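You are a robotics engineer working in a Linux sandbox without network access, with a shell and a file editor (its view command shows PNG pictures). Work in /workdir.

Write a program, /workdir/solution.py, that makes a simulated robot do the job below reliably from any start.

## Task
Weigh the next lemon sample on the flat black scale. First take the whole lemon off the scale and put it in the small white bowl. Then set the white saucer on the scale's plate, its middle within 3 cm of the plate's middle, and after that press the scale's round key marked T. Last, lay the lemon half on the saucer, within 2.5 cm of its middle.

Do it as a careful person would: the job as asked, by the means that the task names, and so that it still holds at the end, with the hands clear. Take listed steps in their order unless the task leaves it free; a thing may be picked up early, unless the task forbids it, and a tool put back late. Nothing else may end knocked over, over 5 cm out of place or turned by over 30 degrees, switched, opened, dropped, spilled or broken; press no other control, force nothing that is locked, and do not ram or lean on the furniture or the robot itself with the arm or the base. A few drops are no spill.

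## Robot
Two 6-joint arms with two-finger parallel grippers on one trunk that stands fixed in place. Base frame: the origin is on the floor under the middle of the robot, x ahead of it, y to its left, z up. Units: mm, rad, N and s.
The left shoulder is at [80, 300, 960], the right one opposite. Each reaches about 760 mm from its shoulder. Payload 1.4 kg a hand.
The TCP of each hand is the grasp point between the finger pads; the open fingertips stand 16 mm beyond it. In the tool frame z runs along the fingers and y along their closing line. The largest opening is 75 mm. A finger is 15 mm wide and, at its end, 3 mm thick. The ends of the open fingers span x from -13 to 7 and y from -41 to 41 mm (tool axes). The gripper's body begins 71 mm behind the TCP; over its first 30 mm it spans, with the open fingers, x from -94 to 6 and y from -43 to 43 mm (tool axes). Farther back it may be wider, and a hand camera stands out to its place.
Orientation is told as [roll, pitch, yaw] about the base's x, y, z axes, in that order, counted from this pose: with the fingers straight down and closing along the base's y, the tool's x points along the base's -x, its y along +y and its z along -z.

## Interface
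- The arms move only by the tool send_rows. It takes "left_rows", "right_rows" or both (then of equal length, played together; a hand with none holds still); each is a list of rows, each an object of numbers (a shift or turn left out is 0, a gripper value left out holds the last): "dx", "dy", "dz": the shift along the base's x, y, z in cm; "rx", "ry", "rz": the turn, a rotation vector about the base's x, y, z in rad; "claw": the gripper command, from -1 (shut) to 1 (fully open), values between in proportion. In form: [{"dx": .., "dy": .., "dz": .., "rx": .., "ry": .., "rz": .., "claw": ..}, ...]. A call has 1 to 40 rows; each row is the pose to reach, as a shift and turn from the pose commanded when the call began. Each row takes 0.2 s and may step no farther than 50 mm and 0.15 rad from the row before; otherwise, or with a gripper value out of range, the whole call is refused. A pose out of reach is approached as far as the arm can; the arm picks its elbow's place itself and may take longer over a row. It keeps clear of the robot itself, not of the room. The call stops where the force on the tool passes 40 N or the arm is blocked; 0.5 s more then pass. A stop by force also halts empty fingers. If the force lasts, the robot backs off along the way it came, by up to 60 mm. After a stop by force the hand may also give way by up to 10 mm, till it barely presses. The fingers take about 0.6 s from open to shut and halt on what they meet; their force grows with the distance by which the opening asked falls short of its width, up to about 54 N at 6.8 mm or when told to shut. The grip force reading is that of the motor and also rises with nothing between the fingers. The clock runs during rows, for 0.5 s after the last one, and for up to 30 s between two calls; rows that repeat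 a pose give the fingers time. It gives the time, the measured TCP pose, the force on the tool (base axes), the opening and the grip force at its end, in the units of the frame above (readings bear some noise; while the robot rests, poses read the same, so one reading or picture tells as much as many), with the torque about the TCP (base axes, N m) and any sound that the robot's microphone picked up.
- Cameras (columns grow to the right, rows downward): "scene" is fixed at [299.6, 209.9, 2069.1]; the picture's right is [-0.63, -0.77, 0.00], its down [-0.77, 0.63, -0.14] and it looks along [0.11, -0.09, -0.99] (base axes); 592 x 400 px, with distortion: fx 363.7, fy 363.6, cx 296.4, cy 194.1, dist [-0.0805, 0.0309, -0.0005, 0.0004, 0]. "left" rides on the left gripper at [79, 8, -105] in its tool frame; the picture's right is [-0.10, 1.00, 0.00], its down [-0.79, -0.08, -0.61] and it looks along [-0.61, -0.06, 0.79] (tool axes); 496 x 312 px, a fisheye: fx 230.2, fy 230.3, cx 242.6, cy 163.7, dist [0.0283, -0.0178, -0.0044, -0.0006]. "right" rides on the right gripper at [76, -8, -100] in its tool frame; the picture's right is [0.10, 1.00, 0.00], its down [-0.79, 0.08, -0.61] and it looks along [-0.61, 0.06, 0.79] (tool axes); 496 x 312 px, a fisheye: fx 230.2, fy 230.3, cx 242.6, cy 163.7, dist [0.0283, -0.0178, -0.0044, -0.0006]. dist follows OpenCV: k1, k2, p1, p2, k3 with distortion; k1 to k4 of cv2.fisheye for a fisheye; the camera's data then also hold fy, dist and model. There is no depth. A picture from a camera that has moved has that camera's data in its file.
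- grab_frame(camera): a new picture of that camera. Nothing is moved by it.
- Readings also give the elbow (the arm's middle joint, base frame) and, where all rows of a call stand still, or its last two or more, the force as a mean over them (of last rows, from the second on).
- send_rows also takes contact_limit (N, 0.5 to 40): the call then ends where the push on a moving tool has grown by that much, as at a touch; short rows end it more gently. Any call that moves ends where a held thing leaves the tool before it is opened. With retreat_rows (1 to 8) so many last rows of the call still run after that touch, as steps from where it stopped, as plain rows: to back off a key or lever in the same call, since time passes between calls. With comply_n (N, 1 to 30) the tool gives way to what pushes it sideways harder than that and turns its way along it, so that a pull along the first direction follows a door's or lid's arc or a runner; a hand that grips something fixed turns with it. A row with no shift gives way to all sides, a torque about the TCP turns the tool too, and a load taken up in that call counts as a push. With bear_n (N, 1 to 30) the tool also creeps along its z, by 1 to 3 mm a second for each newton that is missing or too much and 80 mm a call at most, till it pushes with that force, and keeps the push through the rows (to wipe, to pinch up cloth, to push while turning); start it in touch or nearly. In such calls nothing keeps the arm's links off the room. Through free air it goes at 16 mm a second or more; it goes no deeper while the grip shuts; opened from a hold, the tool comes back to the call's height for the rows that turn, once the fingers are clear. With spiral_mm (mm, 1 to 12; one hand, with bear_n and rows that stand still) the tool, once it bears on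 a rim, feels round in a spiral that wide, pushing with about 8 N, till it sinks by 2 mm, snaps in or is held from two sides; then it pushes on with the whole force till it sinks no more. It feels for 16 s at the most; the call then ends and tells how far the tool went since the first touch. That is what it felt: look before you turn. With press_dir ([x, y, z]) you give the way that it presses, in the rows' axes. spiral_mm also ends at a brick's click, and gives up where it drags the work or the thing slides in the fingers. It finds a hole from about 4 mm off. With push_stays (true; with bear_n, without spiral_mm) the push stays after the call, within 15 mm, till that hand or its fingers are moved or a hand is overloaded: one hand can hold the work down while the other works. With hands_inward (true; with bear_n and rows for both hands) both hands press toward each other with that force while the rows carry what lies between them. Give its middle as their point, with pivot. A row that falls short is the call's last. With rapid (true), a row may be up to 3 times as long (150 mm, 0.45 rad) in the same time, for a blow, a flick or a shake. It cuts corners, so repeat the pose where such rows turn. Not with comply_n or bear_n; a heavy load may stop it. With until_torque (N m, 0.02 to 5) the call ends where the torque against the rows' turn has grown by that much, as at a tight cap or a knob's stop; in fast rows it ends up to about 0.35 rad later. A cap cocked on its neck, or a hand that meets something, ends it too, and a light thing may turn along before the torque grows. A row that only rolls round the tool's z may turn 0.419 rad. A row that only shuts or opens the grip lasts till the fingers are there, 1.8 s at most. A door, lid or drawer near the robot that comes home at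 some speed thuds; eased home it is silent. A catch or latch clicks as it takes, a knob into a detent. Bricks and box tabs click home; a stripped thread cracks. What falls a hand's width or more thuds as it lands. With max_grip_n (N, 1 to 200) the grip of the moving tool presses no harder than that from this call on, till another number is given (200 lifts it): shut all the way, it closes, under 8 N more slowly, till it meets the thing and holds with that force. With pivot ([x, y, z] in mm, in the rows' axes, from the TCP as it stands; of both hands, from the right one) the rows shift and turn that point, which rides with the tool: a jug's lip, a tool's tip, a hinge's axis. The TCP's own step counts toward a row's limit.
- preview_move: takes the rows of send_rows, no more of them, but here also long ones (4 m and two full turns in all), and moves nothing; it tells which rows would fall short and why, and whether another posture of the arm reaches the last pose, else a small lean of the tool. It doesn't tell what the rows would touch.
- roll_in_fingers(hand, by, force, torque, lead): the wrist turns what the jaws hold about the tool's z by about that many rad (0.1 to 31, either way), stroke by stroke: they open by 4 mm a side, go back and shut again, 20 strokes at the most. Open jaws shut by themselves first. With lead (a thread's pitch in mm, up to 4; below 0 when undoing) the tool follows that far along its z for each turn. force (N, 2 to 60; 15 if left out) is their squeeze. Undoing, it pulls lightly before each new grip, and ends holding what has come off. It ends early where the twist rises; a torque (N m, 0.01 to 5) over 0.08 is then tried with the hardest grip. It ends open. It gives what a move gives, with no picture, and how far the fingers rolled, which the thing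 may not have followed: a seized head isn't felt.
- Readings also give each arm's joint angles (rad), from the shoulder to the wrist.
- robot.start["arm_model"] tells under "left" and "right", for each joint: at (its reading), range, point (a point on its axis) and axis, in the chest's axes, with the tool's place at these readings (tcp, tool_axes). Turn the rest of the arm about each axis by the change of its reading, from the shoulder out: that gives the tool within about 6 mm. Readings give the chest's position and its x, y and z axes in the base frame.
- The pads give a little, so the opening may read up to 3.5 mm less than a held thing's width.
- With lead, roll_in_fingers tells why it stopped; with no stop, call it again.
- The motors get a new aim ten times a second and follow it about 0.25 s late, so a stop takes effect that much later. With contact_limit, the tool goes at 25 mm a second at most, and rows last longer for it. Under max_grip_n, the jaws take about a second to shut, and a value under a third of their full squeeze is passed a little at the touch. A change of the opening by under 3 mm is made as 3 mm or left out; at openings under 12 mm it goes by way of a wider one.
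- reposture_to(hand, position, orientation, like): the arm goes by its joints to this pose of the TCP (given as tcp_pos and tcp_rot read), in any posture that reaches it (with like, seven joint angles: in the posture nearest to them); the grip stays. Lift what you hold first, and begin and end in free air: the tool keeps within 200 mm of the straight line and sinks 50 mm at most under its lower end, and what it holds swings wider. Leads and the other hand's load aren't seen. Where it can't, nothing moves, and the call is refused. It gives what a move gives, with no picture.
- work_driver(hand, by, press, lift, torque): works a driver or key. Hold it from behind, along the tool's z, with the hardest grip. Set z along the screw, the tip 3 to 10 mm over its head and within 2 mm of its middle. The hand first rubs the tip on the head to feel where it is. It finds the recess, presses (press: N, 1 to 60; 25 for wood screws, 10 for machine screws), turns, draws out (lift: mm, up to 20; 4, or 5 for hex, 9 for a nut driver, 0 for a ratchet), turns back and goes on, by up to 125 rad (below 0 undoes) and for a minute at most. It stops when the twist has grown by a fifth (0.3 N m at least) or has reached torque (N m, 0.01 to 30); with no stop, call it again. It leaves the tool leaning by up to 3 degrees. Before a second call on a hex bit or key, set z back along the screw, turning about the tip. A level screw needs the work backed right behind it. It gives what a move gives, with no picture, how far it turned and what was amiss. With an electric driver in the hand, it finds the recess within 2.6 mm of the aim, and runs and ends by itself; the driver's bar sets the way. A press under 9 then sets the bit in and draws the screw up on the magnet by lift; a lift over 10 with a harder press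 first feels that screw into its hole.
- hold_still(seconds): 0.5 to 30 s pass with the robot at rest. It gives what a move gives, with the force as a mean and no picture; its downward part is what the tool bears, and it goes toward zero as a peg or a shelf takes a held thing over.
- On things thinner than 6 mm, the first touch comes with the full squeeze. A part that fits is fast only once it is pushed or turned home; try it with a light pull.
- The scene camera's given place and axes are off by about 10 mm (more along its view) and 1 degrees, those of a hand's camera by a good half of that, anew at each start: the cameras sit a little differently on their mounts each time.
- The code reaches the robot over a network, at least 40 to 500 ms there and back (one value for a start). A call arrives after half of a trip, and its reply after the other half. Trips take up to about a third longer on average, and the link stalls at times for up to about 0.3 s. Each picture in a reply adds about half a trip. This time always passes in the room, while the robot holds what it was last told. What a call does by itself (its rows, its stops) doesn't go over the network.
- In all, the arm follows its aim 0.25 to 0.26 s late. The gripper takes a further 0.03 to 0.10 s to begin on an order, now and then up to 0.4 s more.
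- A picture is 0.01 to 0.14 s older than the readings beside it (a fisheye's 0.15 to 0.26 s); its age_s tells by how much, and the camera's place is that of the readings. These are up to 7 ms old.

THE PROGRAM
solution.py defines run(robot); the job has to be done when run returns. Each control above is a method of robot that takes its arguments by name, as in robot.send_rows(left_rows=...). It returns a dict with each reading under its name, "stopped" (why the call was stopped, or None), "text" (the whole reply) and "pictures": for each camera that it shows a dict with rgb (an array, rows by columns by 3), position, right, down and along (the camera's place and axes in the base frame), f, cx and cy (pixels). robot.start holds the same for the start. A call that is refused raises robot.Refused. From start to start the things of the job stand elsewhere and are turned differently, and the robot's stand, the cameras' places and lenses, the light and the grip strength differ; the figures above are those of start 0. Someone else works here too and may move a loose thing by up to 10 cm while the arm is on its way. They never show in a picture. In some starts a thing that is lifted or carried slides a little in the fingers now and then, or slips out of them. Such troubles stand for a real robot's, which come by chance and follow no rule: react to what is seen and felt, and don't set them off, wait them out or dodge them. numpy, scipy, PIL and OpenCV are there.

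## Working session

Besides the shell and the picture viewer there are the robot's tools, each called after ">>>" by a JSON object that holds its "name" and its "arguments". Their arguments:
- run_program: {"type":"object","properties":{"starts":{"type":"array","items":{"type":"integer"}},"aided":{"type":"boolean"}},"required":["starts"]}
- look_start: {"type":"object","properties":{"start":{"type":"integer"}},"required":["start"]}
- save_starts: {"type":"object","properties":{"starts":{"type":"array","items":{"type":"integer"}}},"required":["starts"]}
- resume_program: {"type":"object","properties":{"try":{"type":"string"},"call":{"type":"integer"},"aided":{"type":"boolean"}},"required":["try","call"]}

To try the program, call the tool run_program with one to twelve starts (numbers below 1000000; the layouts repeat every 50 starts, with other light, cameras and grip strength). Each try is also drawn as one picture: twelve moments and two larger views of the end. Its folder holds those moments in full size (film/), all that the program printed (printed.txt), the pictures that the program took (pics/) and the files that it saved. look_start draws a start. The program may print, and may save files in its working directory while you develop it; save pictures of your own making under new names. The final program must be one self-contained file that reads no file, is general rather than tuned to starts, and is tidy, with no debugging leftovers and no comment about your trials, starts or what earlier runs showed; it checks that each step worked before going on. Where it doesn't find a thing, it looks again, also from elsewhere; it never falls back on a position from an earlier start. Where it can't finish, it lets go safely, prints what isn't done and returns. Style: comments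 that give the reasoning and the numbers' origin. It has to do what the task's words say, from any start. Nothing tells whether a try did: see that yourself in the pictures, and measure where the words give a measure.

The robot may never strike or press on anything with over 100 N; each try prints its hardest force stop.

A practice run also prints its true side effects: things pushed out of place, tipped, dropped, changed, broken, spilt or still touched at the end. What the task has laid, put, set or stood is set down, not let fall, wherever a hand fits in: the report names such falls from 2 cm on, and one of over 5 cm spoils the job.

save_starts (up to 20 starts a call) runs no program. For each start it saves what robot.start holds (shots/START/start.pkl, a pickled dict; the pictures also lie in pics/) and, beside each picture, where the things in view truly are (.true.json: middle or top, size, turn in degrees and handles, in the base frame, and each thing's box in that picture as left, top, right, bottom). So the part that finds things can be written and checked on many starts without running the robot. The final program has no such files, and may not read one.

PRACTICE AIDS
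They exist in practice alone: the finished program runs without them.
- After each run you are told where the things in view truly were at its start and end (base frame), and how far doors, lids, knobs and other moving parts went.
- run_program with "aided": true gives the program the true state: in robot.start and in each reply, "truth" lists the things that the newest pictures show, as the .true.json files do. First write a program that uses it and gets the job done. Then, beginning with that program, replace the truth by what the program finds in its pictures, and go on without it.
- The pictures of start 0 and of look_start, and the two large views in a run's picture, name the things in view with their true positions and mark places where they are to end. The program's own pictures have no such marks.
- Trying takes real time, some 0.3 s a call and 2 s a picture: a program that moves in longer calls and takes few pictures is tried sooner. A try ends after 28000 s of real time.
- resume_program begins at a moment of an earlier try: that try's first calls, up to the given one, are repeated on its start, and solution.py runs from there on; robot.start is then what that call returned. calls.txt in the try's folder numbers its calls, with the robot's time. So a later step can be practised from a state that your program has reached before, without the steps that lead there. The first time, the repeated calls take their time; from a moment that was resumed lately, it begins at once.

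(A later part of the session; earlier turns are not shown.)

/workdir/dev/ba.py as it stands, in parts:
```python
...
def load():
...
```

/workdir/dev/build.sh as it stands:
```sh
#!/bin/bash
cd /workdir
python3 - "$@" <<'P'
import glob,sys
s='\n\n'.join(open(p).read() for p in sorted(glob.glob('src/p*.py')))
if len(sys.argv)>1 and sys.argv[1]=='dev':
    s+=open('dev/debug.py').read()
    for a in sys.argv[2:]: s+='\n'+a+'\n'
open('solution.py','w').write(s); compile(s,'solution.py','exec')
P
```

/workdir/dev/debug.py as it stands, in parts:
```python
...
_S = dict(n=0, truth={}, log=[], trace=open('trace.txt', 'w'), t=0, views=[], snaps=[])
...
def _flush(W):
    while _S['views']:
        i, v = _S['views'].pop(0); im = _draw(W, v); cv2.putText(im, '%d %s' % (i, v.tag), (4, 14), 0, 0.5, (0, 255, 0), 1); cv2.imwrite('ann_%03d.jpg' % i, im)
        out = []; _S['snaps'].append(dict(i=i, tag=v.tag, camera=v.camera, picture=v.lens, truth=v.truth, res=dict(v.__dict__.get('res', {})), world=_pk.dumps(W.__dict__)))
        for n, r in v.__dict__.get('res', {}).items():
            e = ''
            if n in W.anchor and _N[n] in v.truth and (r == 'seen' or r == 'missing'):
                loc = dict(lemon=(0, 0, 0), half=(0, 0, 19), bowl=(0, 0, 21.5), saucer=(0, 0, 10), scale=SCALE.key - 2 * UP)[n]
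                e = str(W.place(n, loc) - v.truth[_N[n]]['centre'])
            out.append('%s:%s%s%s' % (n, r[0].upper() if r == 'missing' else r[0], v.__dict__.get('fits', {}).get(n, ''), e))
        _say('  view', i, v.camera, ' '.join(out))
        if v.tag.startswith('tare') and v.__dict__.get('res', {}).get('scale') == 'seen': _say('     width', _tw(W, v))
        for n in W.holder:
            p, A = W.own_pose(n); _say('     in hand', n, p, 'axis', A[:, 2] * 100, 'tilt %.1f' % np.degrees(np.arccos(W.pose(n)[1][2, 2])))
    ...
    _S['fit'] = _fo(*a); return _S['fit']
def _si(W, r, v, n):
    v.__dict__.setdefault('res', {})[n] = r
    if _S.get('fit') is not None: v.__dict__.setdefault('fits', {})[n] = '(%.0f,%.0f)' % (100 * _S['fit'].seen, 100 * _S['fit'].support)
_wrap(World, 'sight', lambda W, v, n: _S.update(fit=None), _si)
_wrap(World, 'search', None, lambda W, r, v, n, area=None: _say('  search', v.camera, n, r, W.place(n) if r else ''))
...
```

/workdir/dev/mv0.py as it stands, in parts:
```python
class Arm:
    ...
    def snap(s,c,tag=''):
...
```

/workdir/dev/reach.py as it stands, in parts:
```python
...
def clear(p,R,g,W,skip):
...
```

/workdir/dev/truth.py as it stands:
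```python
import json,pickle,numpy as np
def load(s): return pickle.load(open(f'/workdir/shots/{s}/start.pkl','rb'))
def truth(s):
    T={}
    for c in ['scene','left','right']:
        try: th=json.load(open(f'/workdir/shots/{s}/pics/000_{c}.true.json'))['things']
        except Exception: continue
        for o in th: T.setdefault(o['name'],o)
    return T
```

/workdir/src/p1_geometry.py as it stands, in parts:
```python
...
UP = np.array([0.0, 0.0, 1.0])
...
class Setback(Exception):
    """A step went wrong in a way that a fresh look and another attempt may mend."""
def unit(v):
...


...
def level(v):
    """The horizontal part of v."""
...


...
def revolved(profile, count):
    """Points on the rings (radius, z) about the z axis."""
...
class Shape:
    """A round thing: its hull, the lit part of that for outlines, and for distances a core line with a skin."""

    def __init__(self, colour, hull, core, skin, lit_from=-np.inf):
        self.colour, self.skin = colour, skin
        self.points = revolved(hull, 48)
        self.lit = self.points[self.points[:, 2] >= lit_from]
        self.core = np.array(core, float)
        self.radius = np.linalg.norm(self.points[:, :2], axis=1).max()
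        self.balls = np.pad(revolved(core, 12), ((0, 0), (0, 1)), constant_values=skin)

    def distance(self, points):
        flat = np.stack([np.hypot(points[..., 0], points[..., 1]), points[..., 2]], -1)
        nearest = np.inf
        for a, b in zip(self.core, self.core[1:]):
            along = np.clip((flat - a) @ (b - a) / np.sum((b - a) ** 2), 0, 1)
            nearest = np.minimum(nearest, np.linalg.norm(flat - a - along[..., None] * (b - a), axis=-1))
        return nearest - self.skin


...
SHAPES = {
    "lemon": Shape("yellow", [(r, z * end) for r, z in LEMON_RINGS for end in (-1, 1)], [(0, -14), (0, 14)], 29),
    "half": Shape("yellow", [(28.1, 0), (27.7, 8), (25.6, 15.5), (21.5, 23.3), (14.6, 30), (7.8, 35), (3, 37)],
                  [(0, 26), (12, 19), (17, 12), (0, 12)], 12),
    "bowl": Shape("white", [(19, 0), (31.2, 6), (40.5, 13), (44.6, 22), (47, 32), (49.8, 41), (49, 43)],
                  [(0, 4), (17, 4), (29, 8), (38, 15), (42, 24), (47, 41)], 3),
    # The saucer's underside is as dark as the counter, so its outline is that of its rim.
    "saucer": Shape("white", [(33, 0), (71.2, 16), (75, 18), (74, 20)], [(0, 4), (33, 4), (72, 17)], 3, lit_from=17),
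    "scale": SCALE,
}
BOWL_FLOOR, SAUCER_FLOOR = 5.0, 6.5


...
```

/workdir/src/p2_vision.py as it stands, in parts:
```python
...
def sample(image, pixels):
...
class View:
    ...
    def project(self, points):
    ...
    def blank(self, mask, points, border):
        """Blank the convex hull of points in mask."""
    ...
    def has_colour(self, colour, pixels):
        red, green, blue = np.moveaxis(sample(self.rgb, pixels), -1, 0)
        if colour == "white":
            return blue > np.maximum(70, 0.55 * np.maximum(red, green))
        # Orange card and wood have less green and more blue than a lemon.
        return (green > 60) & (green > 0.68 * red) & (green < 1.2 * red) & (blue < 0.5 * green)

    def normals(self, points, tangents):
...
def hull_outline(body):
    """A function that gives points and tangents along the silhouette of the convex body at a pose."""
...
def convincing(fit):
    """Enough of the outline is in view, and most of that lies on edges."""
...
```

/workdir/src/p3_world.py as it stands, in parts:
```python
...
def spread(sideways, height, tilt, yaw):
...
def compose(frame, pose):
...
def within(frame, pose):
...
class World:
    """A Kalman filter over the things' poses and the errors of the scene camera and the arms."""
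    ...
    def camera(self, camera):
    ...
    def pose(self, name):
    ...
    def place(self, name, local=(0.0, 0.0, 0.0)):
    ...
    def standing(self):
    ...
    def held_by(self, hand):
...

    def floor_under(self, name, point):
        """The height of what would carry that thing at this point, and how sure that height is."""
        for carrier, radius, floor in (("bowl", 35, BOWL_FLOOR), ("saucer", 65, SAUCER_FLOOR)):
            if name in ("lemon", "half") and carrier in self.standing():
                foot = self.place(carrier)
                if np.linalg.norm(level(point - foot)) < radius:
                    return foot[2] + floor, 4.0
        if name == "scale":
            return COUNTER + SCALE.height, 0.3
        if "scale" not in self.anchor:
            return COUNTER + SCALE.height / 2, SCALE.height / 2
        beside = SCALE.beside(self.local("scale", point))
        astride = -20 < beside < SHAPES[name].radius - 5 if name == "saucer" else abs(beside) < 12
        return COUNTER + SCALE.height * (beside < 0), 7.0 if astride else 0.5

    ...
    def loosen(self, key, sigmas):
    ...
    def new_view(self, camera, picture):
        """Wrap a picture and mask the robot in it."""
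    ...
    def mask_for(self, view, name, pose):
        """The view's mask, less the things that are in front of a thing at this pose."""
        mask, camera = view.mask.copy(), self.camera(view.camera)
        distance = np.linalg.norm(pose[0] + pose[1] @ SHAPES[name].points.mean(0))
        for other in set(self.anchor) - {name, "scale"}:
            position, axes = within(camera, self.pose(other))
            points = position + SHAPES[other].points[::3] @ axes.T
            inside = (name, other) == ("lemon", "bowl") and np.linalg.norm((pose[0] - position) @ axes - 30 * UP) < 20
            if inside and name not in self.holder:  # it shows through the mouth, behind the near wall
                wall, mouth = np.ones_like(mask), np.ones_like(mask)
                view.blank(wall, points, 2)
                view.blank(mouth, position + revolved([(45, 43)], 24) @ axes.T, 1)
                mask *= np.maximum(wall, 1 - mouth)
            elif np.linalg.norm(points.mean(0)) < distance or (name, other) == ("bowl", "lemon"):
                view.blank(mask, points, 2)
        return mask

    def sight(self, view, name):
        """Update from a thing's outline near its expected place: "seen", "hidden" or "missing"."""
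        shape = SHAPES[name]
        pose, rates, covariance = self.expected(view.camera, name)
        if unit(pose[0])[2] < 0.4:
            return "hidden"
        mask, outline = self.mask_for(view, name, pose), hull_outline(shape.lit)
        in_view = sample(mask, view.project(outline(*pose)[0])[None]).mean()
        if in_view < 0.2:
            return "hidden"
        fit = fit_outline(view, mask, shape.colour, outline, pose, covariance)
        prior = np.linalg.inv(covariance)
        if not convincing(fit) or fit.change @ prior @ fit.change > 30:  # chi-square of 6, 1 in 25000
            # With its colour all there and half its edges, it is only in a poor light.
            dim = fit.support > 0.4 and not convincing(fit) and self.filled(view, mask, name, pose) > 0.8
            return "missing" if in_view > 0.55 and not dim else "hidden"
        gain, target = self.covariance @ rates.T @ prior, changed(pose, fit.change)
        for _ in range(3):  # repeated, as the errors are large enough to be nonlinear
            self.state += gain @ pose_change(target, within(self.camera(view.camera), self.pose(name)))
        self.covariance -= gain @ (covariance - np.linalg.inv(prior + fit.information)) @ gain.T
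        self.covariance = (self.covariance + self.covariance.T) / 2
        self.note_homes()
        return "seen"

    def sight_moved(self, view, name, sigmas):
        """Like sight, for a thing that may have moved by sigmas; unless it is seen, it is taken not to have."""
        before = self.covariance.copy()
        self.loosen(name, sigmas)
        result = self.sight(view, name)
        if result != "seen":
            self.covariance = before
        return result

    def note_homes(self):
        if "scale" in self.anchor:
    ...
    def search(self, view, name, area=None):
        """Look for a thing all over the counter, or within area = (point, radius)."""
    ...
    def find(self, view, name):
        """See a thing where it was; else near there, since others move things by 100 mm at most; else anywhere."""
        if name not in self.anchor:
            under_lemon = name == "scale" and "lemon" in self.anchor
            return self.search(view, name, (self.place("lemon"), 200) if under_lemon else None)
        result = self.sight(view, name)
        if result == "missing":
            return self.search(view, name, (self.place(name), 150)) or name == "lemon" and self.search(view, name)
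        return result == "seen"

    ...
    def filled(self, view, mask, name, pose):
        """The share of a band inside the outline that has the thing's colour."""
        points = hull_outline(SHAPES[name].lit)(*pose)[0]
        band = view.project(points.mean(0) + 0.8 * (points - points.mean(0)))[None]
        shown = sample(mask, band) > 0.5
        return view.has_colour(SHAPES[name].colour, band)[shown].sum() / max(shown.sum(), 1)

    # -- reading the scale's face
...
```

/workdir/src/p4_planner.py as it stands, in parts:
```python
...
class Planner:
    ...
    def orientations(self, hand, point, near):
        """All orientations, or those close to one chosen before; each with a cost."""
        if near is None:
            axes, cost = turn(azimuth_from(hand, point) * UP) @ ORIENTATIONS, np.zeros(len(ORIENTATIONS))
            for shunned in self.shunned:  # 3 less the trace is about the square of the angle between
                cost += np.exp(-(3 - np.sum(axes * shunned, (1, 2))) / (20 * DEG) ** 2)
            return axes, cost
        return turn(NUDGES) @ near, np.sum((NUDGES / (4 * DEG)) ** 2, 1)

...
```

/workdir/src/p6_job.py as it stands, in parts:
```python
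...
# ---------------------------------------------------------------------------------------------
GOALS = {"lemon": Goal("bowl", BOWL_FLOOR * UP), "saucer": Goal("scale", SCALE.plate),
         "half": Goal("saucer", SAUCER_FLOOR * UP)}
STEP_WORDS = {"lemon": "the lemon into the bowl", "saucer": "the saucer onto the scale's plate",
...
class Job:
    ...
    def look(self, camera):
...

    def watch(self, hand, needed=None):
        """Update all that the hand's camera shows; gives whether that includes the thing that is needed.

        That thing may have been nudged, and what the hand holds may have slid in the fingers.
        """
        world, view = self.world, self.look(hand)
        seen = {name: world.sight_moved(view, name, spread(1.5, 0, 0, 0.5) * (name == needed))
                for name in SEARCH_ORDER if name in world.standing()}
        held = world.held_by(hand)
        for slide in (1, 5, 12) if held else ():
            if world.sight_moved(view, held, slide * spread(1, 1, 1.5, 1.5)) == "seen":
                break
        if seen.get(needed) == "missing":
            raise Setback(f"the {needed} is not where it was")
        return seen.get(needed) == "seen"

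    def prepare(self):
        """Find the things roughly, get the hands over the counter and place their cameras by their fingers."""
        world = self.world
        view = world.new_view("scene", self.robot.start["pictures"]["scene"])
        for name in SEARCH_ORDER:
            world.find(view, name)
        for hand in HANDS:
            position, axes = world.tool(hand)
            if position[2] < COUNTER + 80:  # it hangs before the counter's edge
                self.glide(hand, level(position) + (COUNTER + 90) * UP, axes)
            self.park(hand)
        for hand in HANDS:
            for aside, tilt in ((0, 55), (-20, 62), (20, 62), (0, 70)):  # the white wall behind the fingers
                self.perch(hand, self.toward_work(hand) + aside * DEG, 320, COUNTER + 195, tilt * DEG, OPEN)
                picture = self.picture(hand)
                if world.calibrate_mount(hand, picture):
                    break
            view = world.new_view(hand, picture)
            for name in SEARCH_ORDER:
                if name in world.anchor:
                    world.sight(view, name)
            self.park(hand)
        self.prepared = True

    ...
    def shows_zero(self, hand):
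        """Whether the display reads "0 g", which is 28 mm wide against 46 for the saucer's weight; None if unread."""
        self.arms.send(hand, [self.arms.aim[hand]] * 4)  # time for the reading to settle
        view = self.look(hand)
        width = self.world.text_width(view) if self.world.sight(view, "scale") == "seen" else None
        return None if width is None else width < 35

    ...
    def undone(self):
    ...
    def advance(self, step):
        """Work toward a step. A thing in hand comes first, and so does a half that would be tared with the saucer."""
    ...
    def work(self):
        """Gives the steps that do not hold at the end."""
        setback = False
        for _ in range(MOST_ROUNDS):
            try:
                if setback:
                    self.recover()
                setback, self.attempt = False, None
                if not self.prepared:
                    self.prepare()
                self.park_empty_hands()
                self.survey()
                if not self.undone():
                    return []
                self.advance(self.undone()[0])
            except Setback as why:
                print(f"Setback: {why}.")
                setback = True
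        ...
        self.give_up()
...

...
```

```bash
cd /workdir && cat > dev/snap.py <<'E'
exec(open('/workdir/dev/lib.py').read())
def snaps(*pre):
    for p in pre:
        for d in sorted(glob.glob('/workdir/runs/'+p+'*')):
            if not os.path.exists(d+'/snaps.pkl'): continue
            for s in pickle.load(open(d+'/snaps.pkl','rb')):
                s['run']=os.path.basename(d); yield s
def world_of(s):
    W=World.__new__(World); W.__dict__.update(pickle.loads(s['world'])); return W
def view_of(s):
    W=world_of(s); return W,W.new_view(s['camera'],s['picture'])
E
cat > /tmp/a.py <<'E'
exec(open('/workdir/dev/snap.py').read())
for s in snaps('009_start28'):
    if s['i']==7:
        W,v=view_of(s); pose=within(W.camera(v.camera),W.pose('lemon'))
        P,T=hull_outline(SHAPES['lemon'].lit)(*pose); px=v.project(P); n=v.normals(P,T)
        for k in range(0,56,2):
            line=px[k]+n[k]*np.array([-12,-6,-4,-2,0,2,4,6])[:,None]
            print(k,px[k].round(),sample(v.channel['yellow'],line[None])[0].round(),sample(v.rgb,line[None])[0][0].round(),sample(v.rgb,line[None])[0][-1].round())
    if s['i']==3: break_=1
for s in snaps('009_start3'):
    if s['i']==10:
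        W,v=view_of(s); print('card',v.rgb[150,125],v.rgb[90,125],'lemon',v.rgb[170,240])
E
python3 /tmp/a.py
```

```text
0 [281. 116.] [20.  9.  7.  7.  8.  7.  8. 10.] [27. 12.  0.] [14.  6.  0.]
2 [288. 125.] [20. 13. 11. 19. 29. 30. 30. 27.] [28. 12.  0.] [53. 39. 19.]
4 [293. 136.] [21. 17. 17. 23. 29. 29. 28. 28.] [29. 13.  0.] [86. 70. 50.]
6 [295. 147.] [21. 13. 11. 19. 34. 37. 35. 33.] [29. 12.  0.] [116.  97.  74.]
8 [295. 158.] [31. 14. 11. 18. 34. 39. 36. 22.] [43. 20.  1.] [96. 84. 68.]
10 [293. 169.] [45. 21. 19. 20. 27. 29. 30. 30.] [58. 32.  0.] [194. 176. 155.]
12 [288. 180.] [76. 47. 36. 24. 21. 22. 25. 26.] [99. 65.  6.] [210. 195. 177.]
14 [281. 188.] [78. 66. 65. 58. 47. 41. 38. 38.] [128.  90.  31.] [204. 185. 156.]
16 [272. 196.] [57. 78. 83. 84. 62. 47. 40. 29.] [212. 190. 144.] [213. 199. 177.]
18 [261. 200.] [120. 140. 144. 119.  67.  40.  38.  39.] [166. 118.  22.] [208. 191. 161.]
20 [250. 203.] [127. 142. 117.  58.  34.  40.  43.  43.] [157. 106.   5.] [183. 162. 130.]
22 [239. 203.] [ 96.  90. 105. 106.  68.  31.  17.   9.] [161. 116.  42.] [18. 13.  6.]
24 [228. 201.] [87. 90. 93. 81. 47. 26. 22. 25.] [134.  93.  26.] [104.  91.  72.]
26 [218. 196.] [87. 84. 82. 70. 40. 24. 23. 23.] [110.  71.   3.] [106. 100.  79.]
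28 [209. 188.] [87. 76. 69. 42. 17. 11.  9.  8.] [108.  70.   2.] [187. 188. 179.]
30 [202. 180.] [86. 68. 62. 41. 24. 21. 20. 20.] [106.  70.   2.] [137. 131. 114.]
32 [197. 169.] [93. 73. 68. 50. 20.  9. 13. 17.] [117.  75.   3.] [118. 114.  99.]
34 [194. 158.] [102.  90.  83.  68.  33.  11.   8.   9.] [133.  89.  10.] [25. 18. 12.]
36 [194. 147.] [93. 93. 92. 77. 38. 12.  9.  8.] [139.  98.  26.] [26. 21. 15.]
38 [196. 136.] [96. 96. 94. 84. 54. 20.  8.  8.] [149. 109.  33.] [26. 20. 15.]
40 [201. 126.] [90. 96. 95. 88. 65. 28.  7.  5.] [135.  95.  24.] [16. 12.  9.]
42 [208. 117.] [72. 81. 80. 74. 55. 23.  6.  5.] [92. 60.  4.] [14. 11.  8.]
44 [217. 109.] [52. 50. 51. 49. 33.  5.  0.  1.] [66. 40.  1.] [2. 2. 1.]
46 [228. 104.] [40. 37. 40. 38. 22.  8.  5.  5.] [52. 28.  0.] [15. 12.  9.]
48 [239. 102.] [35. 37. 39. 35. 19.  4.  2.  2.] [45. 25.  0.] [5. 5. 3.]
50 [250. 102.] [32. 26. 24. 20. 12.  6.  6.  6.] [43. 22.  0.] [10.  5.  2.]
52 [261. 104.] [32. 12.  9.  7.  8. 12. 20. 29.] [43. 22.  0.] [40. 22.  3.]
54 [272. 109.] [22. 14. 12. 10. 10. 14. 25. 35.] [31. 13.  0.] [48. 28.  3.]
card [164. 110.  54.] [45. 24.  6.] lemon [173. 140.  50.]
```

```bash
cd /workdir && python3 - <<'E'
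def sub(path, old, new):
    s=open(path).read(); assert s.count(old)==1,(path,old,s.count(old)); open(path,'w').write(s.replace(old,new))
V='src/p2_vision.py'
sub(V,'''        # Orange card and wood have less green and more blue than a lemon.
        return (green > 60) & (green > 0.68 * red) & (green < 1.2 * red) & (blue < 0.5 * green)
''','''        # Orange card and wood have less green than a lit lemon, and more blue than a shaded one.
        hue = np.where(green > 0.68 * red, blue < 0.5 * green, (green > 0.55 * red) & (blue < 0.2 * green))
        return hue & (green > 45) & (green < 1.2 * red)
''')
G='src/p1_geometry.py'
sub(G,'''    """A round thing: its hull, the lit part of that for outlines, and for distances a core line with a skin."""

    def __init__(self, colour, hull, core, skin, lit_from=-np.inf):
        self.colour, self.skin = colour, skin
''','''    """A round thing: its hull, the lit part of that for outlines, and for distances a core line with a skin.

    A dish also has a floor, the height at which things rest in it, within a radius of its middle.
    """

    def __init__(self, colour, hull, core, skin, lit_from=-np.inf, floor=None, hollow=0.0):
        self.colour, self.skin, self.floor, self.hollow = colour, skin, floor, hollow
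        self.mouth = revolved([(hull[-1][0] - 4, hull[-1][1])], 24)
''')
sub(G,'(42, 24), (47, 41)], 3),','(42, 24), (47, 41)], 3, floor=5.0, hollow=35.0),')
sub(G,'''[(0, 4), (33, 4), (72, 17)], 3, lit_from=17),''','''[(0, 4), (33, 4), (72, 17)], 3,
                    lit_from=17, floor=6.5, hollow=65.0),''')
sub(G,'BOWL_FLOOR, SAUCER_FLOOR = 5.0, 6.5\n','')
W='src/p3_world.py'
sub(W,'''    def floor_under(self, name, point):
        """The height of what would carry that thing at this point, and how sure that height is."""
        for carrier, radius, floor in (("bowl", 35, BOWL_FLOOR), ("saucer", 65, SAUCER_FLOOR)):
            if name in ("lemon", "half") and carrier in self.standing():
                foot = self.place(carrier)
                if np.linalg.norm(level(point - foot)) < radius:
                    return foot[2] + floor, 4.0
''','''    def dish_under(self, name, point):
        """The dish in which a piece of fruit at this point lies, or over which it is held; else None."""
        dishes = [dish for dish in ("bowl", "saucer") if name in ("lemon", "half") and dish in self.standing()]
        return next((dish for dish in dishes if np.linalg.norm(level(point - self.place(dish))) < SHAPES[dish].hollow), None)

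    def floor_under(self, name, point):
        """The height of what would carry that thing at this point, and how sure that height is."""
        dish = self.dish_under(name, point)
        if dish:
            return self.place(dish)[2] + SHAPES[dish].floor, 4.0
''')
s=open(W).read()
a=s.index('        for other in set(self.anchor) - {name, "scale"}:'); b=s.index('    def sight(self')
s=s[:a]+'''        dish = self.dish_under(name, compose(camera, pose)[0])
        for other in set(self.anchor) - {name, "scale"}:
            position, axes = within(camera, self.pose(other))
            points = position + SHAPES[other].points[::3] @ axes.T
            if other == dish:  # the fruit shows through its mouth and over it, but not through its near wall
                wall, mouth = np.ones_like(mask), np.ones_like(mask)
                view.blank(wall, points, 2)
                if position @ axes[:, 2] < -SHAPES[dish].mouth[0, 2]:  # the camera is above the rim
                    view.blank(mouth, position + SHAPES[dish].mouth @ axes.T, 1)
                mask *= np.maximum(wall, 1 - mouth)
            elif np.linalg.norm(points.mean(0)) < distance or self.dish_under(other, self.place(other)) == name:
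                view.blank(mask, points, 2)
        return mask

'''+s[b:]
open(W,'w').write(s)
sub(W,'def sight(self, view, name):','def sight(self, view, name, least_support=0.0):')
sub(W,'''        if not convincing(fit) or fit.change @ prior @ fit.change > 30:  # chi-square of 6, 1 in 25000
            # With its colour all there and half its edges, it is only in a poor light.
            dim = fit.support > 0.4 and not convincing(fit) and self.filled(view, mask, name, pose) > 0.8
            return "missing" if in_view > 0.55 and not dim else "hidden"
''','''        far_off = fit.change @ prior @ fit.change > 30  # chi-square of 6, 1 in 25000
        if far_off or not convincing(fit) or fit.support < least_support:
            # With its colour all there and half its edges, it is only in a poor light.
            dim = not far_off and fit.support > 0.4 and self.filled(view, mask, name, pose) > 0.8
            return "missing" if in_view > 0.55 and not dim else "hidden"
''')
sub(W,'''        result = self.sight(view, name)
        if result != "seen":
            self.covariance = before''','''        # The wider the search, the likelier a chance fit; so more of the outline has to bear it out.
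        result = self.sight(view, name, 0.8 if sigmas[0] > 3 else 0.0)
        if result != "seen":
            self.covariance = before''')
sub(W,'''        """The share of a band inside the outline that has the thing's colour."""
        points = hull_outline(SHAPES[name].lit)(*pose)[0]
        band = view.project(points.mean(0) + 0.8 * (points - points.mean(0)))[None]
        shown = sample(mask, band) > 0.5
        return view.has_colour(SHAPES[name].colour, band)[shown].sum() / max(shown.sum(), 1)
''','''        """The share of a band inside the outline that has the thing's colour; a third may be in deep shade."""
        points = hull_outline(SHAPES[name].lit)(*pose)[0]
        band = view.project(points.mean(0) + 0.7 * (points - points.mean(0)))[None]
        shown = sample(mask, band) > 0.5
        lit = shown & (sample(view.channel["dark"], band) < 180)
        return view.has_colour(SHAPES[name].colour, band)[shown].sum() / max(lit.sum(), shown.sum() * 2 / 3, 1)
''')
J='src/p6_job.py'
sub(J,'BOWL_FLOOR * UP','SHAPES["bowl"].floor * UP')
sub(J,'SAUCER_FLOOR * UP','SHAPES["saucer"].floor * UP')
sub(J,'against 46 for','against 47 for')
sub(J,'width < 35','width < 37')
D='dev/debug.py'
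sub(D,'def _si(W, r, v, n):','def _si(W, r, v, n, ls=0):')
sub(D,"lambda W, v, n: _S.update(fit=None)","lambda W, v, n, ls=0: _S.update(fit=None)")
E
cat > dev/t_snap.py <<'E'
exec(open('/workdir/dev/snap.py').read())
import collections
_fo=fit_outline
def fit_outline(*a):
    global FIT; FIT=_fo(*a); return FIT
C=collections.Counter()
for s in snaps(*sys.argv[1:]):
    if s['camera']=='scene': continue
    for n in s['res']:
        W,v=view_of(s)
        if n not in W.anchor: continue
        FIT=None; p0=W.place(n); pose=within(W.camera(v.camera),W.pose(n))
        f=W.filled(v,W.mask_for(v,n,pose),n,pose) if unit(pose[0])[2]>.4 else 0
        r=W.sight_moved(v,n,spread(1.5,1 if n in W.holder else 0,0,0.5)); C[n,r]+=1
        if r=='missing' or r!=s['res'][n] or np.linalg.norm(W.place(n)-p0)>3: print(s['run'],s['i'],s['tag'],n,s['res'][n],'->',r,'(%.0f,%.0f)'%(100*FIT.seen,100*FIT.support) if FIT else '','fill %.2f'%f,W.place(n)-p0)
print(sorted(C.items()))
E
python3 dev/t_snap.py 009
```

```text
009_start0 26 pick left half half missing -> missing (100,0) fill 0.00 [0. 0. 0.]
009_start0 30 pick right half bowl seen -> hidden (50,61) fill 0.00 [0. 0. 0.]
009_start28 7 pick right lemon lemon missing -> hidden (100,59) fill 0.80 [0. 0. 0.]
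009_start28 12 pick right lemon lemon missing -> hidden (100,61) fill 0.83 [0. 0. 0.]
009_start28 16 pick right lemon lemon missing -> hidden (100,59) fill 0.80 [0. 0. 0.]
009_start28 21 pick right lemon lemon missing -> hidden (100,59) fill 0.86 [0. 0. 0.]
009_start28 26 pick right lemon lemon missing -> hidden (100,54) fill 0.86 [0. 0. 0.]
009_start28 31 pick right lemon lemon missing -> hidden (100,61) fill 0.88 [0. 0. 0.]
009_start28 36 pick right lemon lemon missing -> hidden (91,53) fill 1.00 [0. 0. 0.]
009_start28 41 pick right lemon lemon missing -> hidden (100,61) fill 0.86 [0. 0. 0.]
009_start28 46 pick right lemon lemon missing -> hidden (91,55) fill 1.00 [0. 0. 0.]
009_start28 51 pick right lemon lemon missing -> hidden (100,59) fill 0.83 [0. 0. 0.]
009_start28 56 pick right lemon lemon missing -> hidden (96,57) fill 1.00 [0. 0. 0.]
009_start28 61 pick right lemon lemon missing -> hidden (95,58) fill 1.00 [0. 0. 0.]
009_start28 64 pick left lemon half missing -> missing (79,43) fill 0.45 [0. 0. 0.]
009_start28 65 pick left lemon half missing -> missing (70,44) fill 0.06 [0. 0. 0.]
009_start28 66 pick left lemon lemon missing -> hidden (96,61) fill 1.02 [0. 0. 0.]
009_start28 66 pick left lemon half missing -> missing (57,38) fill 0.00 [0. 0. 0.]
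009_start3 7 pick right lemon lemon seen -> hidden (100,61) fill 1.02 [0. 0. 0.]
009_start48 34 pick right half bowl missing -> hidden (57,53) fill 1.00 [0. 0. 0.]
009_start48 46 put left half bowl seen -> hidden (61,62) fill 1.00 [0. 0. 0.]
009_start48 47 put left half bowl missing -> seen (61,68) fill 1.00 [-0. -0. -0.]
[(('bowl', 'hidden'), 118), (('bowl', 'seen'), 43), (('half', 'hidden'), 87), (('half', 'missing'), 4), (('half', 'seen'), 69), (('lemon', 'hidden'), 70), (('lemon', 'seen'), 90), (('saucer', 'hidden'), 58), (('saucer', 'seen'), 102), (('scale', 'hidden'), 49), (('scale', 'seen'), 114)]
```

```bash
cd /workdir && python3 - <<'E'
def sub(path, old, new):
    s=open(path).read(); assert s.count(old)==1,(path,old,s.count(old)); open(path,'w').write(s.replace(old,new))
W='src/p3_world.py'
sub(W,'''        """Update from a thing's outline near its expected place: "seen", "hidden" or "missing"."""
''','''        """Update from a thing's outline near its expected place.

        Gives "seen", "hidden", "unclear" (its colour is there, but it is shaded or shifted) or "missing".
        """
''')
sub(W,'''            # With its colour all there and half its edges, it is only in a poor light.
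            dim = not far_off and fit.support > 0.4 and self.filled(view, mask, name, pose) > 0.8
            return "missing" if in_view > 0.55 and not dim else "hidden"
''','''            if in_view < 0.55:
                return "hidden"
            return "unclear" if self.filled(view, mask, name, pose) > 0.5 else "missing"
''')
sub(W,'''    def sight_moved(self, view, name, sigmas):
        """Like sight, for a thing that may have moved by sigmas; unless it is seen, it is taken not to have."""
        before = self.covariance.copy()
        self.loosen(name, sigmas)
        # The wider the search, the likelier a chance fit; so more of the outline has to bear it out.
        result = self.sight(view, name, 0.8 if sigmas[0] > 3 else 0.0)
        if result != "seen":
            self.covariance = before
        return result
''','''    def track(self, view, name):
        """Like sight, for a thing that may have been nudged or have slid in the fingers."""
        before = self.covariance.copy()
        # The wider the search, the likelier a chance fit; so more of the outline has to bear it out.
        for moved, least_support in ((1.3, 0.0), (5, 0.8), (10, 0.85)):
            self.loosen(name, moved * (spread(1, 1, 1.2, 1.2) if name in self.holder else spread(1, 0, 0, 0.4)))
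            result = self.sight(view, name, least_support)
            if result == "seen":
                break
            self.covariance = before.copy()
        return result
''')
sub(W,'''        if result == "missing":
            return self.search(view, name, (self.place(name), 150))''','''        if result in ("unclear", "missing"):
            return self.search(view, name, (self.place(name), 150))''')
J='src/p6_job.py'
s=open(J).read()
a=s.index('    def watch(self'); b=s.index('    def prepare(self')
s=s[:a]+'''    def watch(self, hand, needed=None):
        """Update all that the hand's camera shows; gives whether that includes the thing that is needed."""
        world, view = self.world, self.look(hand)
        seen = {name: world.track(view, name) if name in (needed, world.held_by(hand)) else world.sight(view, name)
                for name in world.standing() + list(world.holder)}
        if seen.get(needed) == "missing":
            raise Setback(f"the {needed} is not where it was")
        return seen.get(needed) == "seen"

'''+s[b:]
open(J,'w').write(s)
sub(J,'''                self.advance(self.undone()[0])
''','''                self.advance(self.undone()[0])
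                self.planner.shunned.clear()
''')
sub('src/p4_planner.py','cost += np.exp(-(3','cost += 3 * np.exp(-(3')
sub('dev/t_snap.py',"W.sight_moved(v,n,spread(1.5,1 if n in W.holder else 0,0,0.5))","W.track(v,n)")
sub('dev/debug.py',"if r == 'missing' else r[0]","if r in ('missing', 'unclear') else r[0]")
sub('dev/debug.py',"(r == 'seen' or r == 'missing')","r != 'hidden'")
E
python3 dev/t_snap.py 009; dev/build.sh dev MOST_ROUNDS=14
```

```text
009_start0 26 pick left half half missing -> missing (100,0) fill 0.00 [0. 0. 0.]
009_start0 30 pick right half bowl seen -> hidden (38,76) fill 0.00 [0. 0. 0.]
009_start28 7 pick right lemon lemon missing -> unclear (100,61) fill 0.80 [0. 0. 0.]
009_start28 12 pick right lemon lemon missing -> unclear (100,61) fill 0.83 [0. 0. 0.]
009_start28 16 pick right lemon lemon missing -> unclear (100,59) fill 0.80 [0. 0. 0.]
009_start28 21 pick right lemon lemon missing -> unclear (100,62) fill 0.86 [0. 0. 0.]
009_start28 26 pick right lemon lemon missing -> unclear (100,59) fill 0.86 [0. 0. 0.]
009_start28 31 pick right lemon lemon missing -> unclear (100,61) fill 0.88 [0. 0. 0.]
009_start28 36 pick right lemon lemon missing -> unclear (100,59) fill 1.00 [0. 0. 0.]
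009_start28 41 pick right lemon lemon missing -> unclear (100,61) fill 0.86 [0. 0. 0.]
009_start28 46 pick right lemon lemon missing -> unclear (98,56) fill 1.00 [0. 0. 0.]
009_start28 49 pick right lemon saucer hidden -> seen (30,94) fill 0.90 [-0.6 -1.4 -0. ]
009_start28 51 pick right lemon lemon missing -> unclear (100,57) fill 0.83 [0. 0. 0.]
009_start28 56 pick right lemon lemon missing -> unclear (96,57) fill 1.00 [0. 0. 0.]
009_start28 61 pick right lemon lemon missing -> unclear (100,57) fill 1.00 [0. 0. 0.]
009_start28 64 pick left lemon half missing -> missing (77,65) fill 0.45 [0. 0. 0.]
009_start28 65 pick left lemon half missing -> missing (68,66) fill 0.06 [0. 0. 0.]
009_start28 66 pick left lemon lemon missing -> unclear (96,61) fill 1.02 [0. 0. 0.]
009_start28 66 pick left lemon half missing -> missing (57,38) fill 0.00 [0. 0. 0.]
009_start3 7 pick right lemon lemon seen -> unclear (100,61) fill 1.02 [0. 0. 0.]
009_start48 34 pick right half bowl missing -> unclear (57,66) fill 1.00 [0. 0. 0.]
009_start48 46 put left half bowl seen -> unclear (59,70) fill 1.00 [0. 0. 0.]
009_start48 47 put left half bowl missing -> seen (61,65) fill 1.00 [-0. -0. -0.]
[(('bowl', 'hidden'), 116), (('bowl', 'seen'), 43), (('bowl', 'unclear'), 2), (('half', 'hidden'), 87), (('half', 'missing'), 4), (('half', 'seen'), 69), (('lemon', 'hidden'), 56), (('lemon', 'seen'), 90), (('lemon', 'unclear'), 14), (('saucer', 'hidden'), 57), (('saucer', 'seen'), 103), (('scale', 'hidden'), 49), (('scale', 'seen'), 114)]
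```

>>> {"name": "run_program", "arguments": {"starts": [28,35,42,49,18,1,6,41], "aided": true}}

```text
start 28: the program ran to its end; ended at 221 s after 103 calls; force stops 0; side effects: none; picture: runs/010_start28/film.png
truly, at the start (base frame, mm): lemon middle [635.0, 91.0, 966.0]; sugar bowl middle [609.0, -203.0, 941.0], turned 22.0 degrees; saucer middle [468.0, 435.0, 930.0], turned -15.0 degrees; kitchen scale pan top [637.0, 100.0, 938.0], turned -90.0 degrees; kitchen scale tare button middle [533.0, 45.0, 939.0], slid to -0.0 (shut 0.0, open 2.0); lemon half middle [562.0, -54.0, 939.0], turned 103.0 degrees; whole milk carton middle [522.0, 287.0, 602.0], turned -89.0 degrees; kitchen scale middle [619.0, 100.0, 929.0], turned -90.0 degrees; soy drink carton middle [522.0, 399.0, 602.0], turned -90.0 degrees; oat drink carton middle [520.0, 176.0, 602.0], turned -91.0 degrees; blender start key middle [616.0, 530.0, 982.0], slid to -0.0 (shut 0.0, open 4.0); cold brew bottle middle [523.0, -266.0, 573.0], turned -91.0 degrees; cold brew bottle middle [523.0, -360.0, 573.0], turned -89.0 degrees; cold brew bottle middle [522.0, -174.0, 573.0], turned -89.0 degrees; bottle fridge door middle [410.0, -222.0, 490.0], turned to 0.0 degrees (shut 0.0, open 100.0); milk fridge door middle [410.0, 398.0, 490.0], turned to 0.0 degrees (shut 0.0, open 100.0)
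truly, at the end (base frame, mm): lemon middle [602.0, -206.0, 953.0]; sugar bowl middle [608.0, -204.0, 941.0], turned 23.0 degrees; saucer middle [642.0, 107.0, 948.0], turned -59.0 degrees; kitchen scale pan top [637.0, 100.0, 938.0], turned -90.0 degrees; kitchen scale tare button middle [533.0, 45.0, 939.0], slid to -0.0 (shut 0.0, open 2.0); lemon half middle [638.0, 109.0, 963.0], turned 141.0 degrees; kitchen scale middle [619.0, 100.0, 929.0], turned -90.0 degrees; blender start key middle [616.0, 530.0, 982.0], slid to -0.0 (shut 0.0, open 4.0)
truly, parts that move: kitchen scale tare button slides from 0 (shut) to 2 (open) mm: -0 at the start, -0 to 2 on the way, -0 at the end; blender start key slides from 0 (shut) to 4 (open) mm: -0 at the start, -0 to -0 on the way, -0 at the end; bottle fridge door turns from 0 (shut) to 100 (open) degrees: 0 at the start, 0 to 0 on the way, 0 at the end; milk fridge door turns from 0 (shut) to 100 (open) degrees: 0 at the start, 0 to 0 on the way, 0 at the end; kettle lid turns from 0 (shut) to 82 (open) degrees: -0 at the start, -0 to -0 on the way, -0 at the end

start 35: the program ran to its end; ended at 259 s after 115 calls; force stops 0; side effects: none; picture: runs/010_start35/film.png
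truly, at the start (base frame, mm): lemon middle [646.0, 51.0, 966.0]; sugar bowl middle [676.0, -223.0, 941.0], turned -9.0 degrees; saucer middle [515.0, 413.0, 930.0], turned -166.0 degrees; kitchen scale pan top [648.0, 60.0, 938.0], turned -90.0 degrees; kitchen scale tare button middle [544.0, 5.0, 939.0], slid to -0.0 (shut 0.0, open 2.0); lemon half middle [510.0, -234.0, 939.0], turned 26.0 degrees; blender start key middle [666.0, 430.0, 982.0], slid to -0.0 (shut 0.0, open 4.0); soy drink carton middle [572.0, 299.0, 602.0], turned -90.0 degrees; kitchen scale middle [630.0, 60.0, 929.0], turned -90.0 degrees; oat drink carton middle [570.0, 411.0, 602.0], turned -91.0 degrees; whole milk carton middle [572.0, 187.0, 602.0], turned -89.0 degrees; cold brew bottle middle [572.0, -274.0, 573.0], turned -89.0 degrees; milk fridge door middle [460.0, 298.0, 490.0], turned to 0.0 degrees (shut 0.0, open 100.0); bottle fridge door middle [460.0, -322.0, 490.0], turned to 0.0 degrees (shut 0.0, open 100.0); cold brew bottle middle [573.0, -366.0, 573.0], turned -91.0 degrees; cold brew bottle middle [572.0, -181.0, 573.0], turned -93.0 degrees
truly, at the end (base frame, mm): lemon middle [669.0, -223.0, 953.0]; sugar bowl middle [675.0, -223.0, 941.0], turned -9.0 degrees; saucer middle [650.0, 60.0, 948.0], turned 159.0 degrees; kitchen scale pan top [648.0, 60.0, 938.0], turned -90.0 degrees; kitchen scale tare button middle [544.0, 5.0, 939.0], slid to -0.0 (shut 0.0, open 2.0); lemon half middle [636.0, 55.0, 963.0], turned 38.0 degrees; blender start key middle [666.0, 430.0, 982.0], slid to -0.0 (shut 0.0, open 4.0)
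truly, parts that move: kitchen scale tare button slides from 0 (shut) to 2 (open) mm: -0 at the start, -0 to 2 on the way, -0 at the end; blender start key slides from 0 (shut) to 4 (open) mm: -0 at the start, -0 to -0 on the way, -0 at the end; milk fridge door turns from 0 (shut) to 100 (open) degrees: 0 at the start, 0 to 0 on the way, 0 at the end; bottle fridge door turns from 0 (shut) to 100 (open) degrees: 0 at the start, 0 to 0 on the way, 0 at the end
Setback: the right arm was stopped: stopped in row 9 (right hand): the held thing left the tool; the commanded pose is now the measured one.
Setback: the half is not where it was.

start 42: the program ran to its end; ended at 232 s after 99 calls; force stops 0; side effects: none; picture: runs/010_start42/film.png
truly, at the start (base frame, mm): lemon middle [649.0, 41.0, 966.0]; sugar bowl middle [605.0, -169.0, 941.0], turned 151.0 degrees; saucer middle [463.0, 257.0, 930.0], turned 179.0 degrees; kitchen scale pan top [651.0, 50.0, 938.0], turned -90.0 degrees; kitchen scale tare button middle [547.0, -5.0, 939.0], slid to -0.0 (shut 0.0, open 2.0); lemon half middle [462.0, -177.0, 939.0], turned 66.0 degrees; blender start key middle [616.0, 480.0, 982.0], slid to -0.0 (shut 0.0, open 4.0); soy drink carton middle [522.0, 349.0, 602.0], turned -90.0 degrees; oat drink carton middle [520.0, 461.0, 602.0], turned -91.0 degrees; cold brew bottle middle [523.0, -316.0, 573.0], turned -91.0 degrees; whole milk carton middle [522.0, 237.0, 602.0], turned -89.0 degrees; cold brew bottle middle [522.0, -224.0, 573.0], turned -89.0 degrees; bottle fridge door middle [410.0, -272.0, 490.0], turned to 0.0 degrees (shut 0.0, open 100.0); cold brew bottle middle [523.0, -410.0, 573.0], turned -89.0 degrees; milk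 fridge door middle [410.0, 348.0, 490.0], turned to 0.0 degrees (shut 0.0, open 100.0); whole milk carton middle [523.0, 573.0, 602.0], turned -90.0 degrees
truly, at the end (base frame, mm): lemon middle [599.0, -172.0, 952.0]; sugar bowl middle [605.0, -171.0, 941.0], turned 154.0 degrees; saucer middle [652.0, 50.0, 948.0], turned 164.0 degrees; kitchen scale pan top [651.0, 50.0, 938.0], turned -90.0 degrees; kitchen scale tare button middle [547.0, -5.0, 939.0], slid to -0.0 (shut 0.0, open 2.0); lemon half middle [650.0, 52.0, 963.0], turned 108.0 degrees; blender start key middle [616.0, 480.0, 982.0], slid to -0.0 (shut 0.0, open 4.0)
truly, parts that move: kitchen scale tare button slides from 0 (shut) to 2 (open) mm: -0 at the start, -0 to 2 on the way, -0 at the end; blender start key slides from 0 (shut) to 4 (open) mm: -0 at the start, -0 to -0 on the way, -0 at the end; bottle fridge door turns from 0 (shut) to 100 (open) degrees: 0 at the start, 0 to 0 on the way, 0 at the end; milk fridge door turns from 0 (shut) to 100 (open) degrees: 0 at the start, 0 to 0 on the way, 0 at the end

start 49: the program ran to its end; ended at 253 s after 100 calls; force stops 0; side effects: none; picture: runs/010_start49/film.png
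truly, at the start (base frame, mm): lemon middle [649.0, 41.0, 966.0]; sugar bowl middle [703.0, -170.0, 941.0], turned -90.0 degrees; saucer middle [517.0, 297.0, 930.0], turned 85.0 degrees; kitchen scale pan top [651.0, 50.0, 938.0], turned -90.0 degrees; kitchen scale tare button middle [547.0, -5.0, 939.0], slid to -0.0 (shut 0.0, open 2.0); lemon half middle [503.0, -176.0, 939.0], turned -171.0 degrees; blender start key middle [566.0, 480.0, 982.0], slid to -0.0 (shut 0.0, open 4.0); kitchen scale middle [633.0, 50.0, 929.0], turned -90.0 degrees; blender jar middle [663.0, 480.0, 1165.0], turned -90.0 degrees
truly, at the end (base frame, mm): lemon middle [696.0, -168.0, 953.0]; sugar bowl middle [702.0, -170.0, 941.0], turned -89.0 degrees; saucer middle [653.0, 50.0, 948.0], turned 64.0 degrees; kitchen scale pan top [651.0, 50.0, 938.0], turned -90.0 degrees; kitchen scale tare button middle [547.0, -5.0, 939.0], slid to -0.0 (shut 0.0, open 2.0); lemon half middle [652.0, 53.0, 963.0], turned -146.0 degrees; blender start key middle [566.0, 480.0, 982.0], slid to -0.0 (shut 0.0, open 4.0)
truly, parts that move: kitchen scale tare button slides from 0 (shut) to 2 (open) mm: -0 at the start, -0 to 2 on the way, -0 at the end; blender start key slides from 0 (shut) to 4 (open) mm: -0 at the start, -0 to -0 on the way, -0 at the end

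start 18: the program ran to its end; ended at 211 s after 97 calls; force stops 0; side effects: none; picture: runs/010_start18/film.png
truly, at the start (base frame, mm): lemon middle [647.0, 41.0, 966.0]; sugar bowl middle [594.0, -233.0, 941.0], turned 124.0 degrees; saucer middle [516.0, 296.0, 930.0], turned 175.0 degrees; kitchen scale pan top [649.0, 50.0, 938.0], turned -90.0 degrees; kitchen scale tare button middle [545.0, -5.0, 939.0], slid to -0.0 (shut 0.0, open 2.0); lemon half middle [449.0, -26.0, 939.0], turned -60.0 degrees; blender start key middle [566.0, 480.0, 982.0], slid to -0.0 (shut 0.0, open 4.0); kitchen scale middle [631.0, 50.0, 929.0], turned -90.0 degrees; blender jar middle [663.0, 480.0, 1165.0], turned -90.0 degrees
truly, at the end (base frame, mm): lemon middle [585.0, -232.0, 953.0]; sugar bowl middle [593.0, -234.0, 941.0], turned 125.0 degrees; saucer middle [647.0, 49.0, 948.0], turned 162.0 degrees; kitchen scale pan top [649.0, 50.0, 938.0], turned -90.0 degrees; kitchen scale tare button middle [545.0, -5.0, 939.0], slid to -0.0 (shut 0.0, open 2.0); lemon half middle [643.0, 53.0, 963.0], turned -42.0 degrees; blender start key middle [566.0, 480.0, 982.0], slid to -0.0 (shut 0.0, open 4.0)
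truly, parts that move: kitchen scale tare button slides from 0 (shut) to 2 (open) mm: -0 at the start, -0 to 2 on the way, -0 at the end; blender start key slides from 0 (shut) to 4 (open) mm: -0 at the start, -0 to -0 on the way, -0 at the end; kettle lid turns from 0 (shut) to 82 (open) degrees: -0 at the start, -0 to -0 on the way, -0 at the end; blender sound hood turns from 0 (shut) to 95 (open) degrees: -0 at the start, -0 to -0 on the way, -0 at the end

start 1: the program ran to its end; ended at 224 s after 101 calls; force stops 0; side effects: none; picture: runs/010_start1/film.png
truly, at the start (base frame, mm): lemon middle [642.0, -59.0, 966.0]; sugar bowl middle [696.0, -270.0, 941.0], turned -90.0 degrees; saucer middle [528.0, 148.0, 930.0], turned -14.0 degrees; kitchen scale pan top [644.0, -50.0, 938.0], turned -90.0 degrees; kitchen scale tare button middle [540.0, -105.0, 939.0], slid to -0.0 (shut 0.0, open 2.0); lemon half middle [514.0, -360.0, 939.0], turned 133.0 degrees; blender start key middle [566.0, 380.0, 982.0], slid to -0.0 (shut 0.0, open 4.0); blender jar middle [663.0, 380.0, 1165.0], turned -90.0 degrees; blender sound hood middle [666.0, 380.0, 1288.0], turned to -0.0 degrees (shut 0.0, open 95.0)
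truly, at the end (base frame, mm): lemon middle [690.0, -273.0, 953.0]; sugar bowl middle [696.0, -270.0, 941.0], turned -90.0 degrees; saucer middle [642.0, -52.0, 948.0], turned -35.0 degrees; kitchen scale pan top [644.0, -50.0, 938.0], turned -90.0 degrees; kitchen scale tare button middle [540.0, -105.0, 939.0], slid to -0.0 (shut 0.0, open 2.0); lemon half middle [640.0, -53.0, 963.0], turned 151.0 degrees; blender start key middle [566.0, 380.0, 982.0], slid to -0.0 (shut 0.0, open 4.0); blender jar middle [663.0, 380.0, 1165.0], turned -90.0 degrees; kitchen scale middle [626.0, -50.0, 929.0], turned -90.0 degrees
truly, parts that move: kitchen scale tare button slides from 0 (shut) to 2 (open) mm: -0 at the start, -0 to 2 on the way, -0 at the end; blender start key slides from 0 (shut) to 4 (open) mm: -0 at the start, -0 to -0 on the way, -0 at the end; blender sound hood turns from 0 (shut) to 95 (open) degrees: -0 at the start, -0 to -0 on the way, -0 at the end

start 6: the program ran to its end; ended at 211 s after 96 calls; force stops 0; side effects: none; picture: runs/010_start6/film.png
truly, at the start (base frame, mm): lemon middle [646.0, -159.0, 966.0]; sugar bowl middle [700.0, -370.0, 941.0], turned -90.0 degrees; saucer middle [503.0, 72.0, 930.0], turned -125.0 degrees; kitchen scale pan top [648.0, -150.0, 938.0], turned -90.0 degrees; kitchen scale tare button middle [544.0, -205.0, 939.0], slid to -0.0 (shut 0.0, open 2.0); lemon half middle [557.0, -366.0, 939.0], turned -72.0 degrees; blender start key middle [566.0, 280.0, 982.0], slid to -0.0 (shut 0.0, open 4.0); blender jar middle [663.0, 280.0, 1165.0], turned -90.0 degrees; spare blender jar middle [658.0, 495.0, 1015.0], turned -90.0 degrees; blender sound hood middle [666.0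, 280.0, 1288.0], turned to -0.0 degrees (shut 0.0, open 95.0)
truly, at the end (base frame, mm): lemon middle [696.0, -368.0, 952.0]; sugar bowl middle [699.0, -370.0, 941.0], turned -90.0 degrees; saucer middle [651.0, -150.0, 948.0], turned -136.0 degrees; kitchen scale pan top [648.0, -150.0, 938.0], turned -90.0 degrees; kitchen scale tare button middle [544.0, -205.0, 939.0], slid to -0.0 (shut 0.0, open 2.0); lemon half middle [651.0, -148.0, 963.0], turned -72.0 degrees; blender start key middle [566.0, 280.0, 982.0], slid to -0.0 (shut 0.0, open 4.0); kitchen scale middle [630.0, -150.0, 929.0], turned -90.0 degrees; blender jar middle [663.0, 280.0, 1165.0], turned -90.0 degrees
truly, parts that move: kitchen scale tare button slides from 0 (shut) to 2 (open) mm: -0 at the start, -0 to 2 on the way, -0 at the end; blender start key slides from 0 (shut) to 4 (open) mm: -0 at the start, -0 to -0 on the way, -0 at the end; blender sound hood turns from 0 (shut) to 95 (open) degrees: -0 at the start, -0 to -0 on the way, -0 at the end

start 41: the program ran to its end; ended at 206 s after 98 calls; force stops 0; side effects: none; picture: runs/010_start41/film.png
truly, at the start (base frame, mm): lemon middle [574.0, -9.0, 966.0]; sugar bowl middle [559.0, -271.0, 941.0], turned -84.0 degrees; saucer middle [375.0, 289.0, 930.0], turned 177.0 degrees; kitchen scale pan top [576.0, 0.0, 938.0], turned -90.0 degrees; kitchen scale tare button middle [472.0, -55.0, 939.0], slid to -0.0 (shut 0.0, open 2.0); lemon half middle [412.0, -159.0, 939.0], turned 124.0 degrees; blender start key middle [516.0, 430.0, 982.0], slid to -0.0 (shut 0.0, open 4.0); blender jar middle [613.0, 430.0, 1165.0], turned -90.0 degrees; kitchen scale middle [558.0, 0.0, 929.0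], turned -90.0 degrees; blender sound hood middle [616.0, 430.0, 1288.0], turned to -0.0 degrees (shut 0.0, open 95.0)
truly, at the end (base frame, mm): lemon middle [555.0, -272.0, 953.0]; sugar bowl middle [559.0, -271.0, 941.0], turned -84.0 degrees; saucer middle [585.0, 3.0, 948.0], turned 149.0 degrees; kitchen scale pan top [576.0, 0.0, 938.0], turned -90.0 degrees; kitchen scale tare button middle [472.0, -55.0, 939.0], slid to -0.0 (shut 0.0, open 2.0); lemon half middle [583.0, 5.0, 963.0], turned 147.0 degrees; blender start key middle [516.0, 430.0, 982.0], slid to -0.0 (shut 0.0, open 4.0); blender jar middle [613.0, 430.0, 1165.0], turned -90.0 degrees; kitchen scale middle [558.0, 0.0, 929.0], turned -90.0 degrees
truly, parts that move: kitchen scale tare button slides from 0 (shut) to 2 (open) mm: -0 at the start, -0 to 2 on the way, -0 at the end; blender start key slides from 0 (shut) to 4 (open) mm: -0 at the start, -0 to -0 on the way, -0 at the end; blender sound hood turns from 0 (shut) to 95 (open) degrees: -0 at the start, -0 to -0 on the way, -0 at the end; kettle lid turns from 0 (shut) to 82 (open) degrees: -0 at the start, -0 to -0 on the way, -0 at the end
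```

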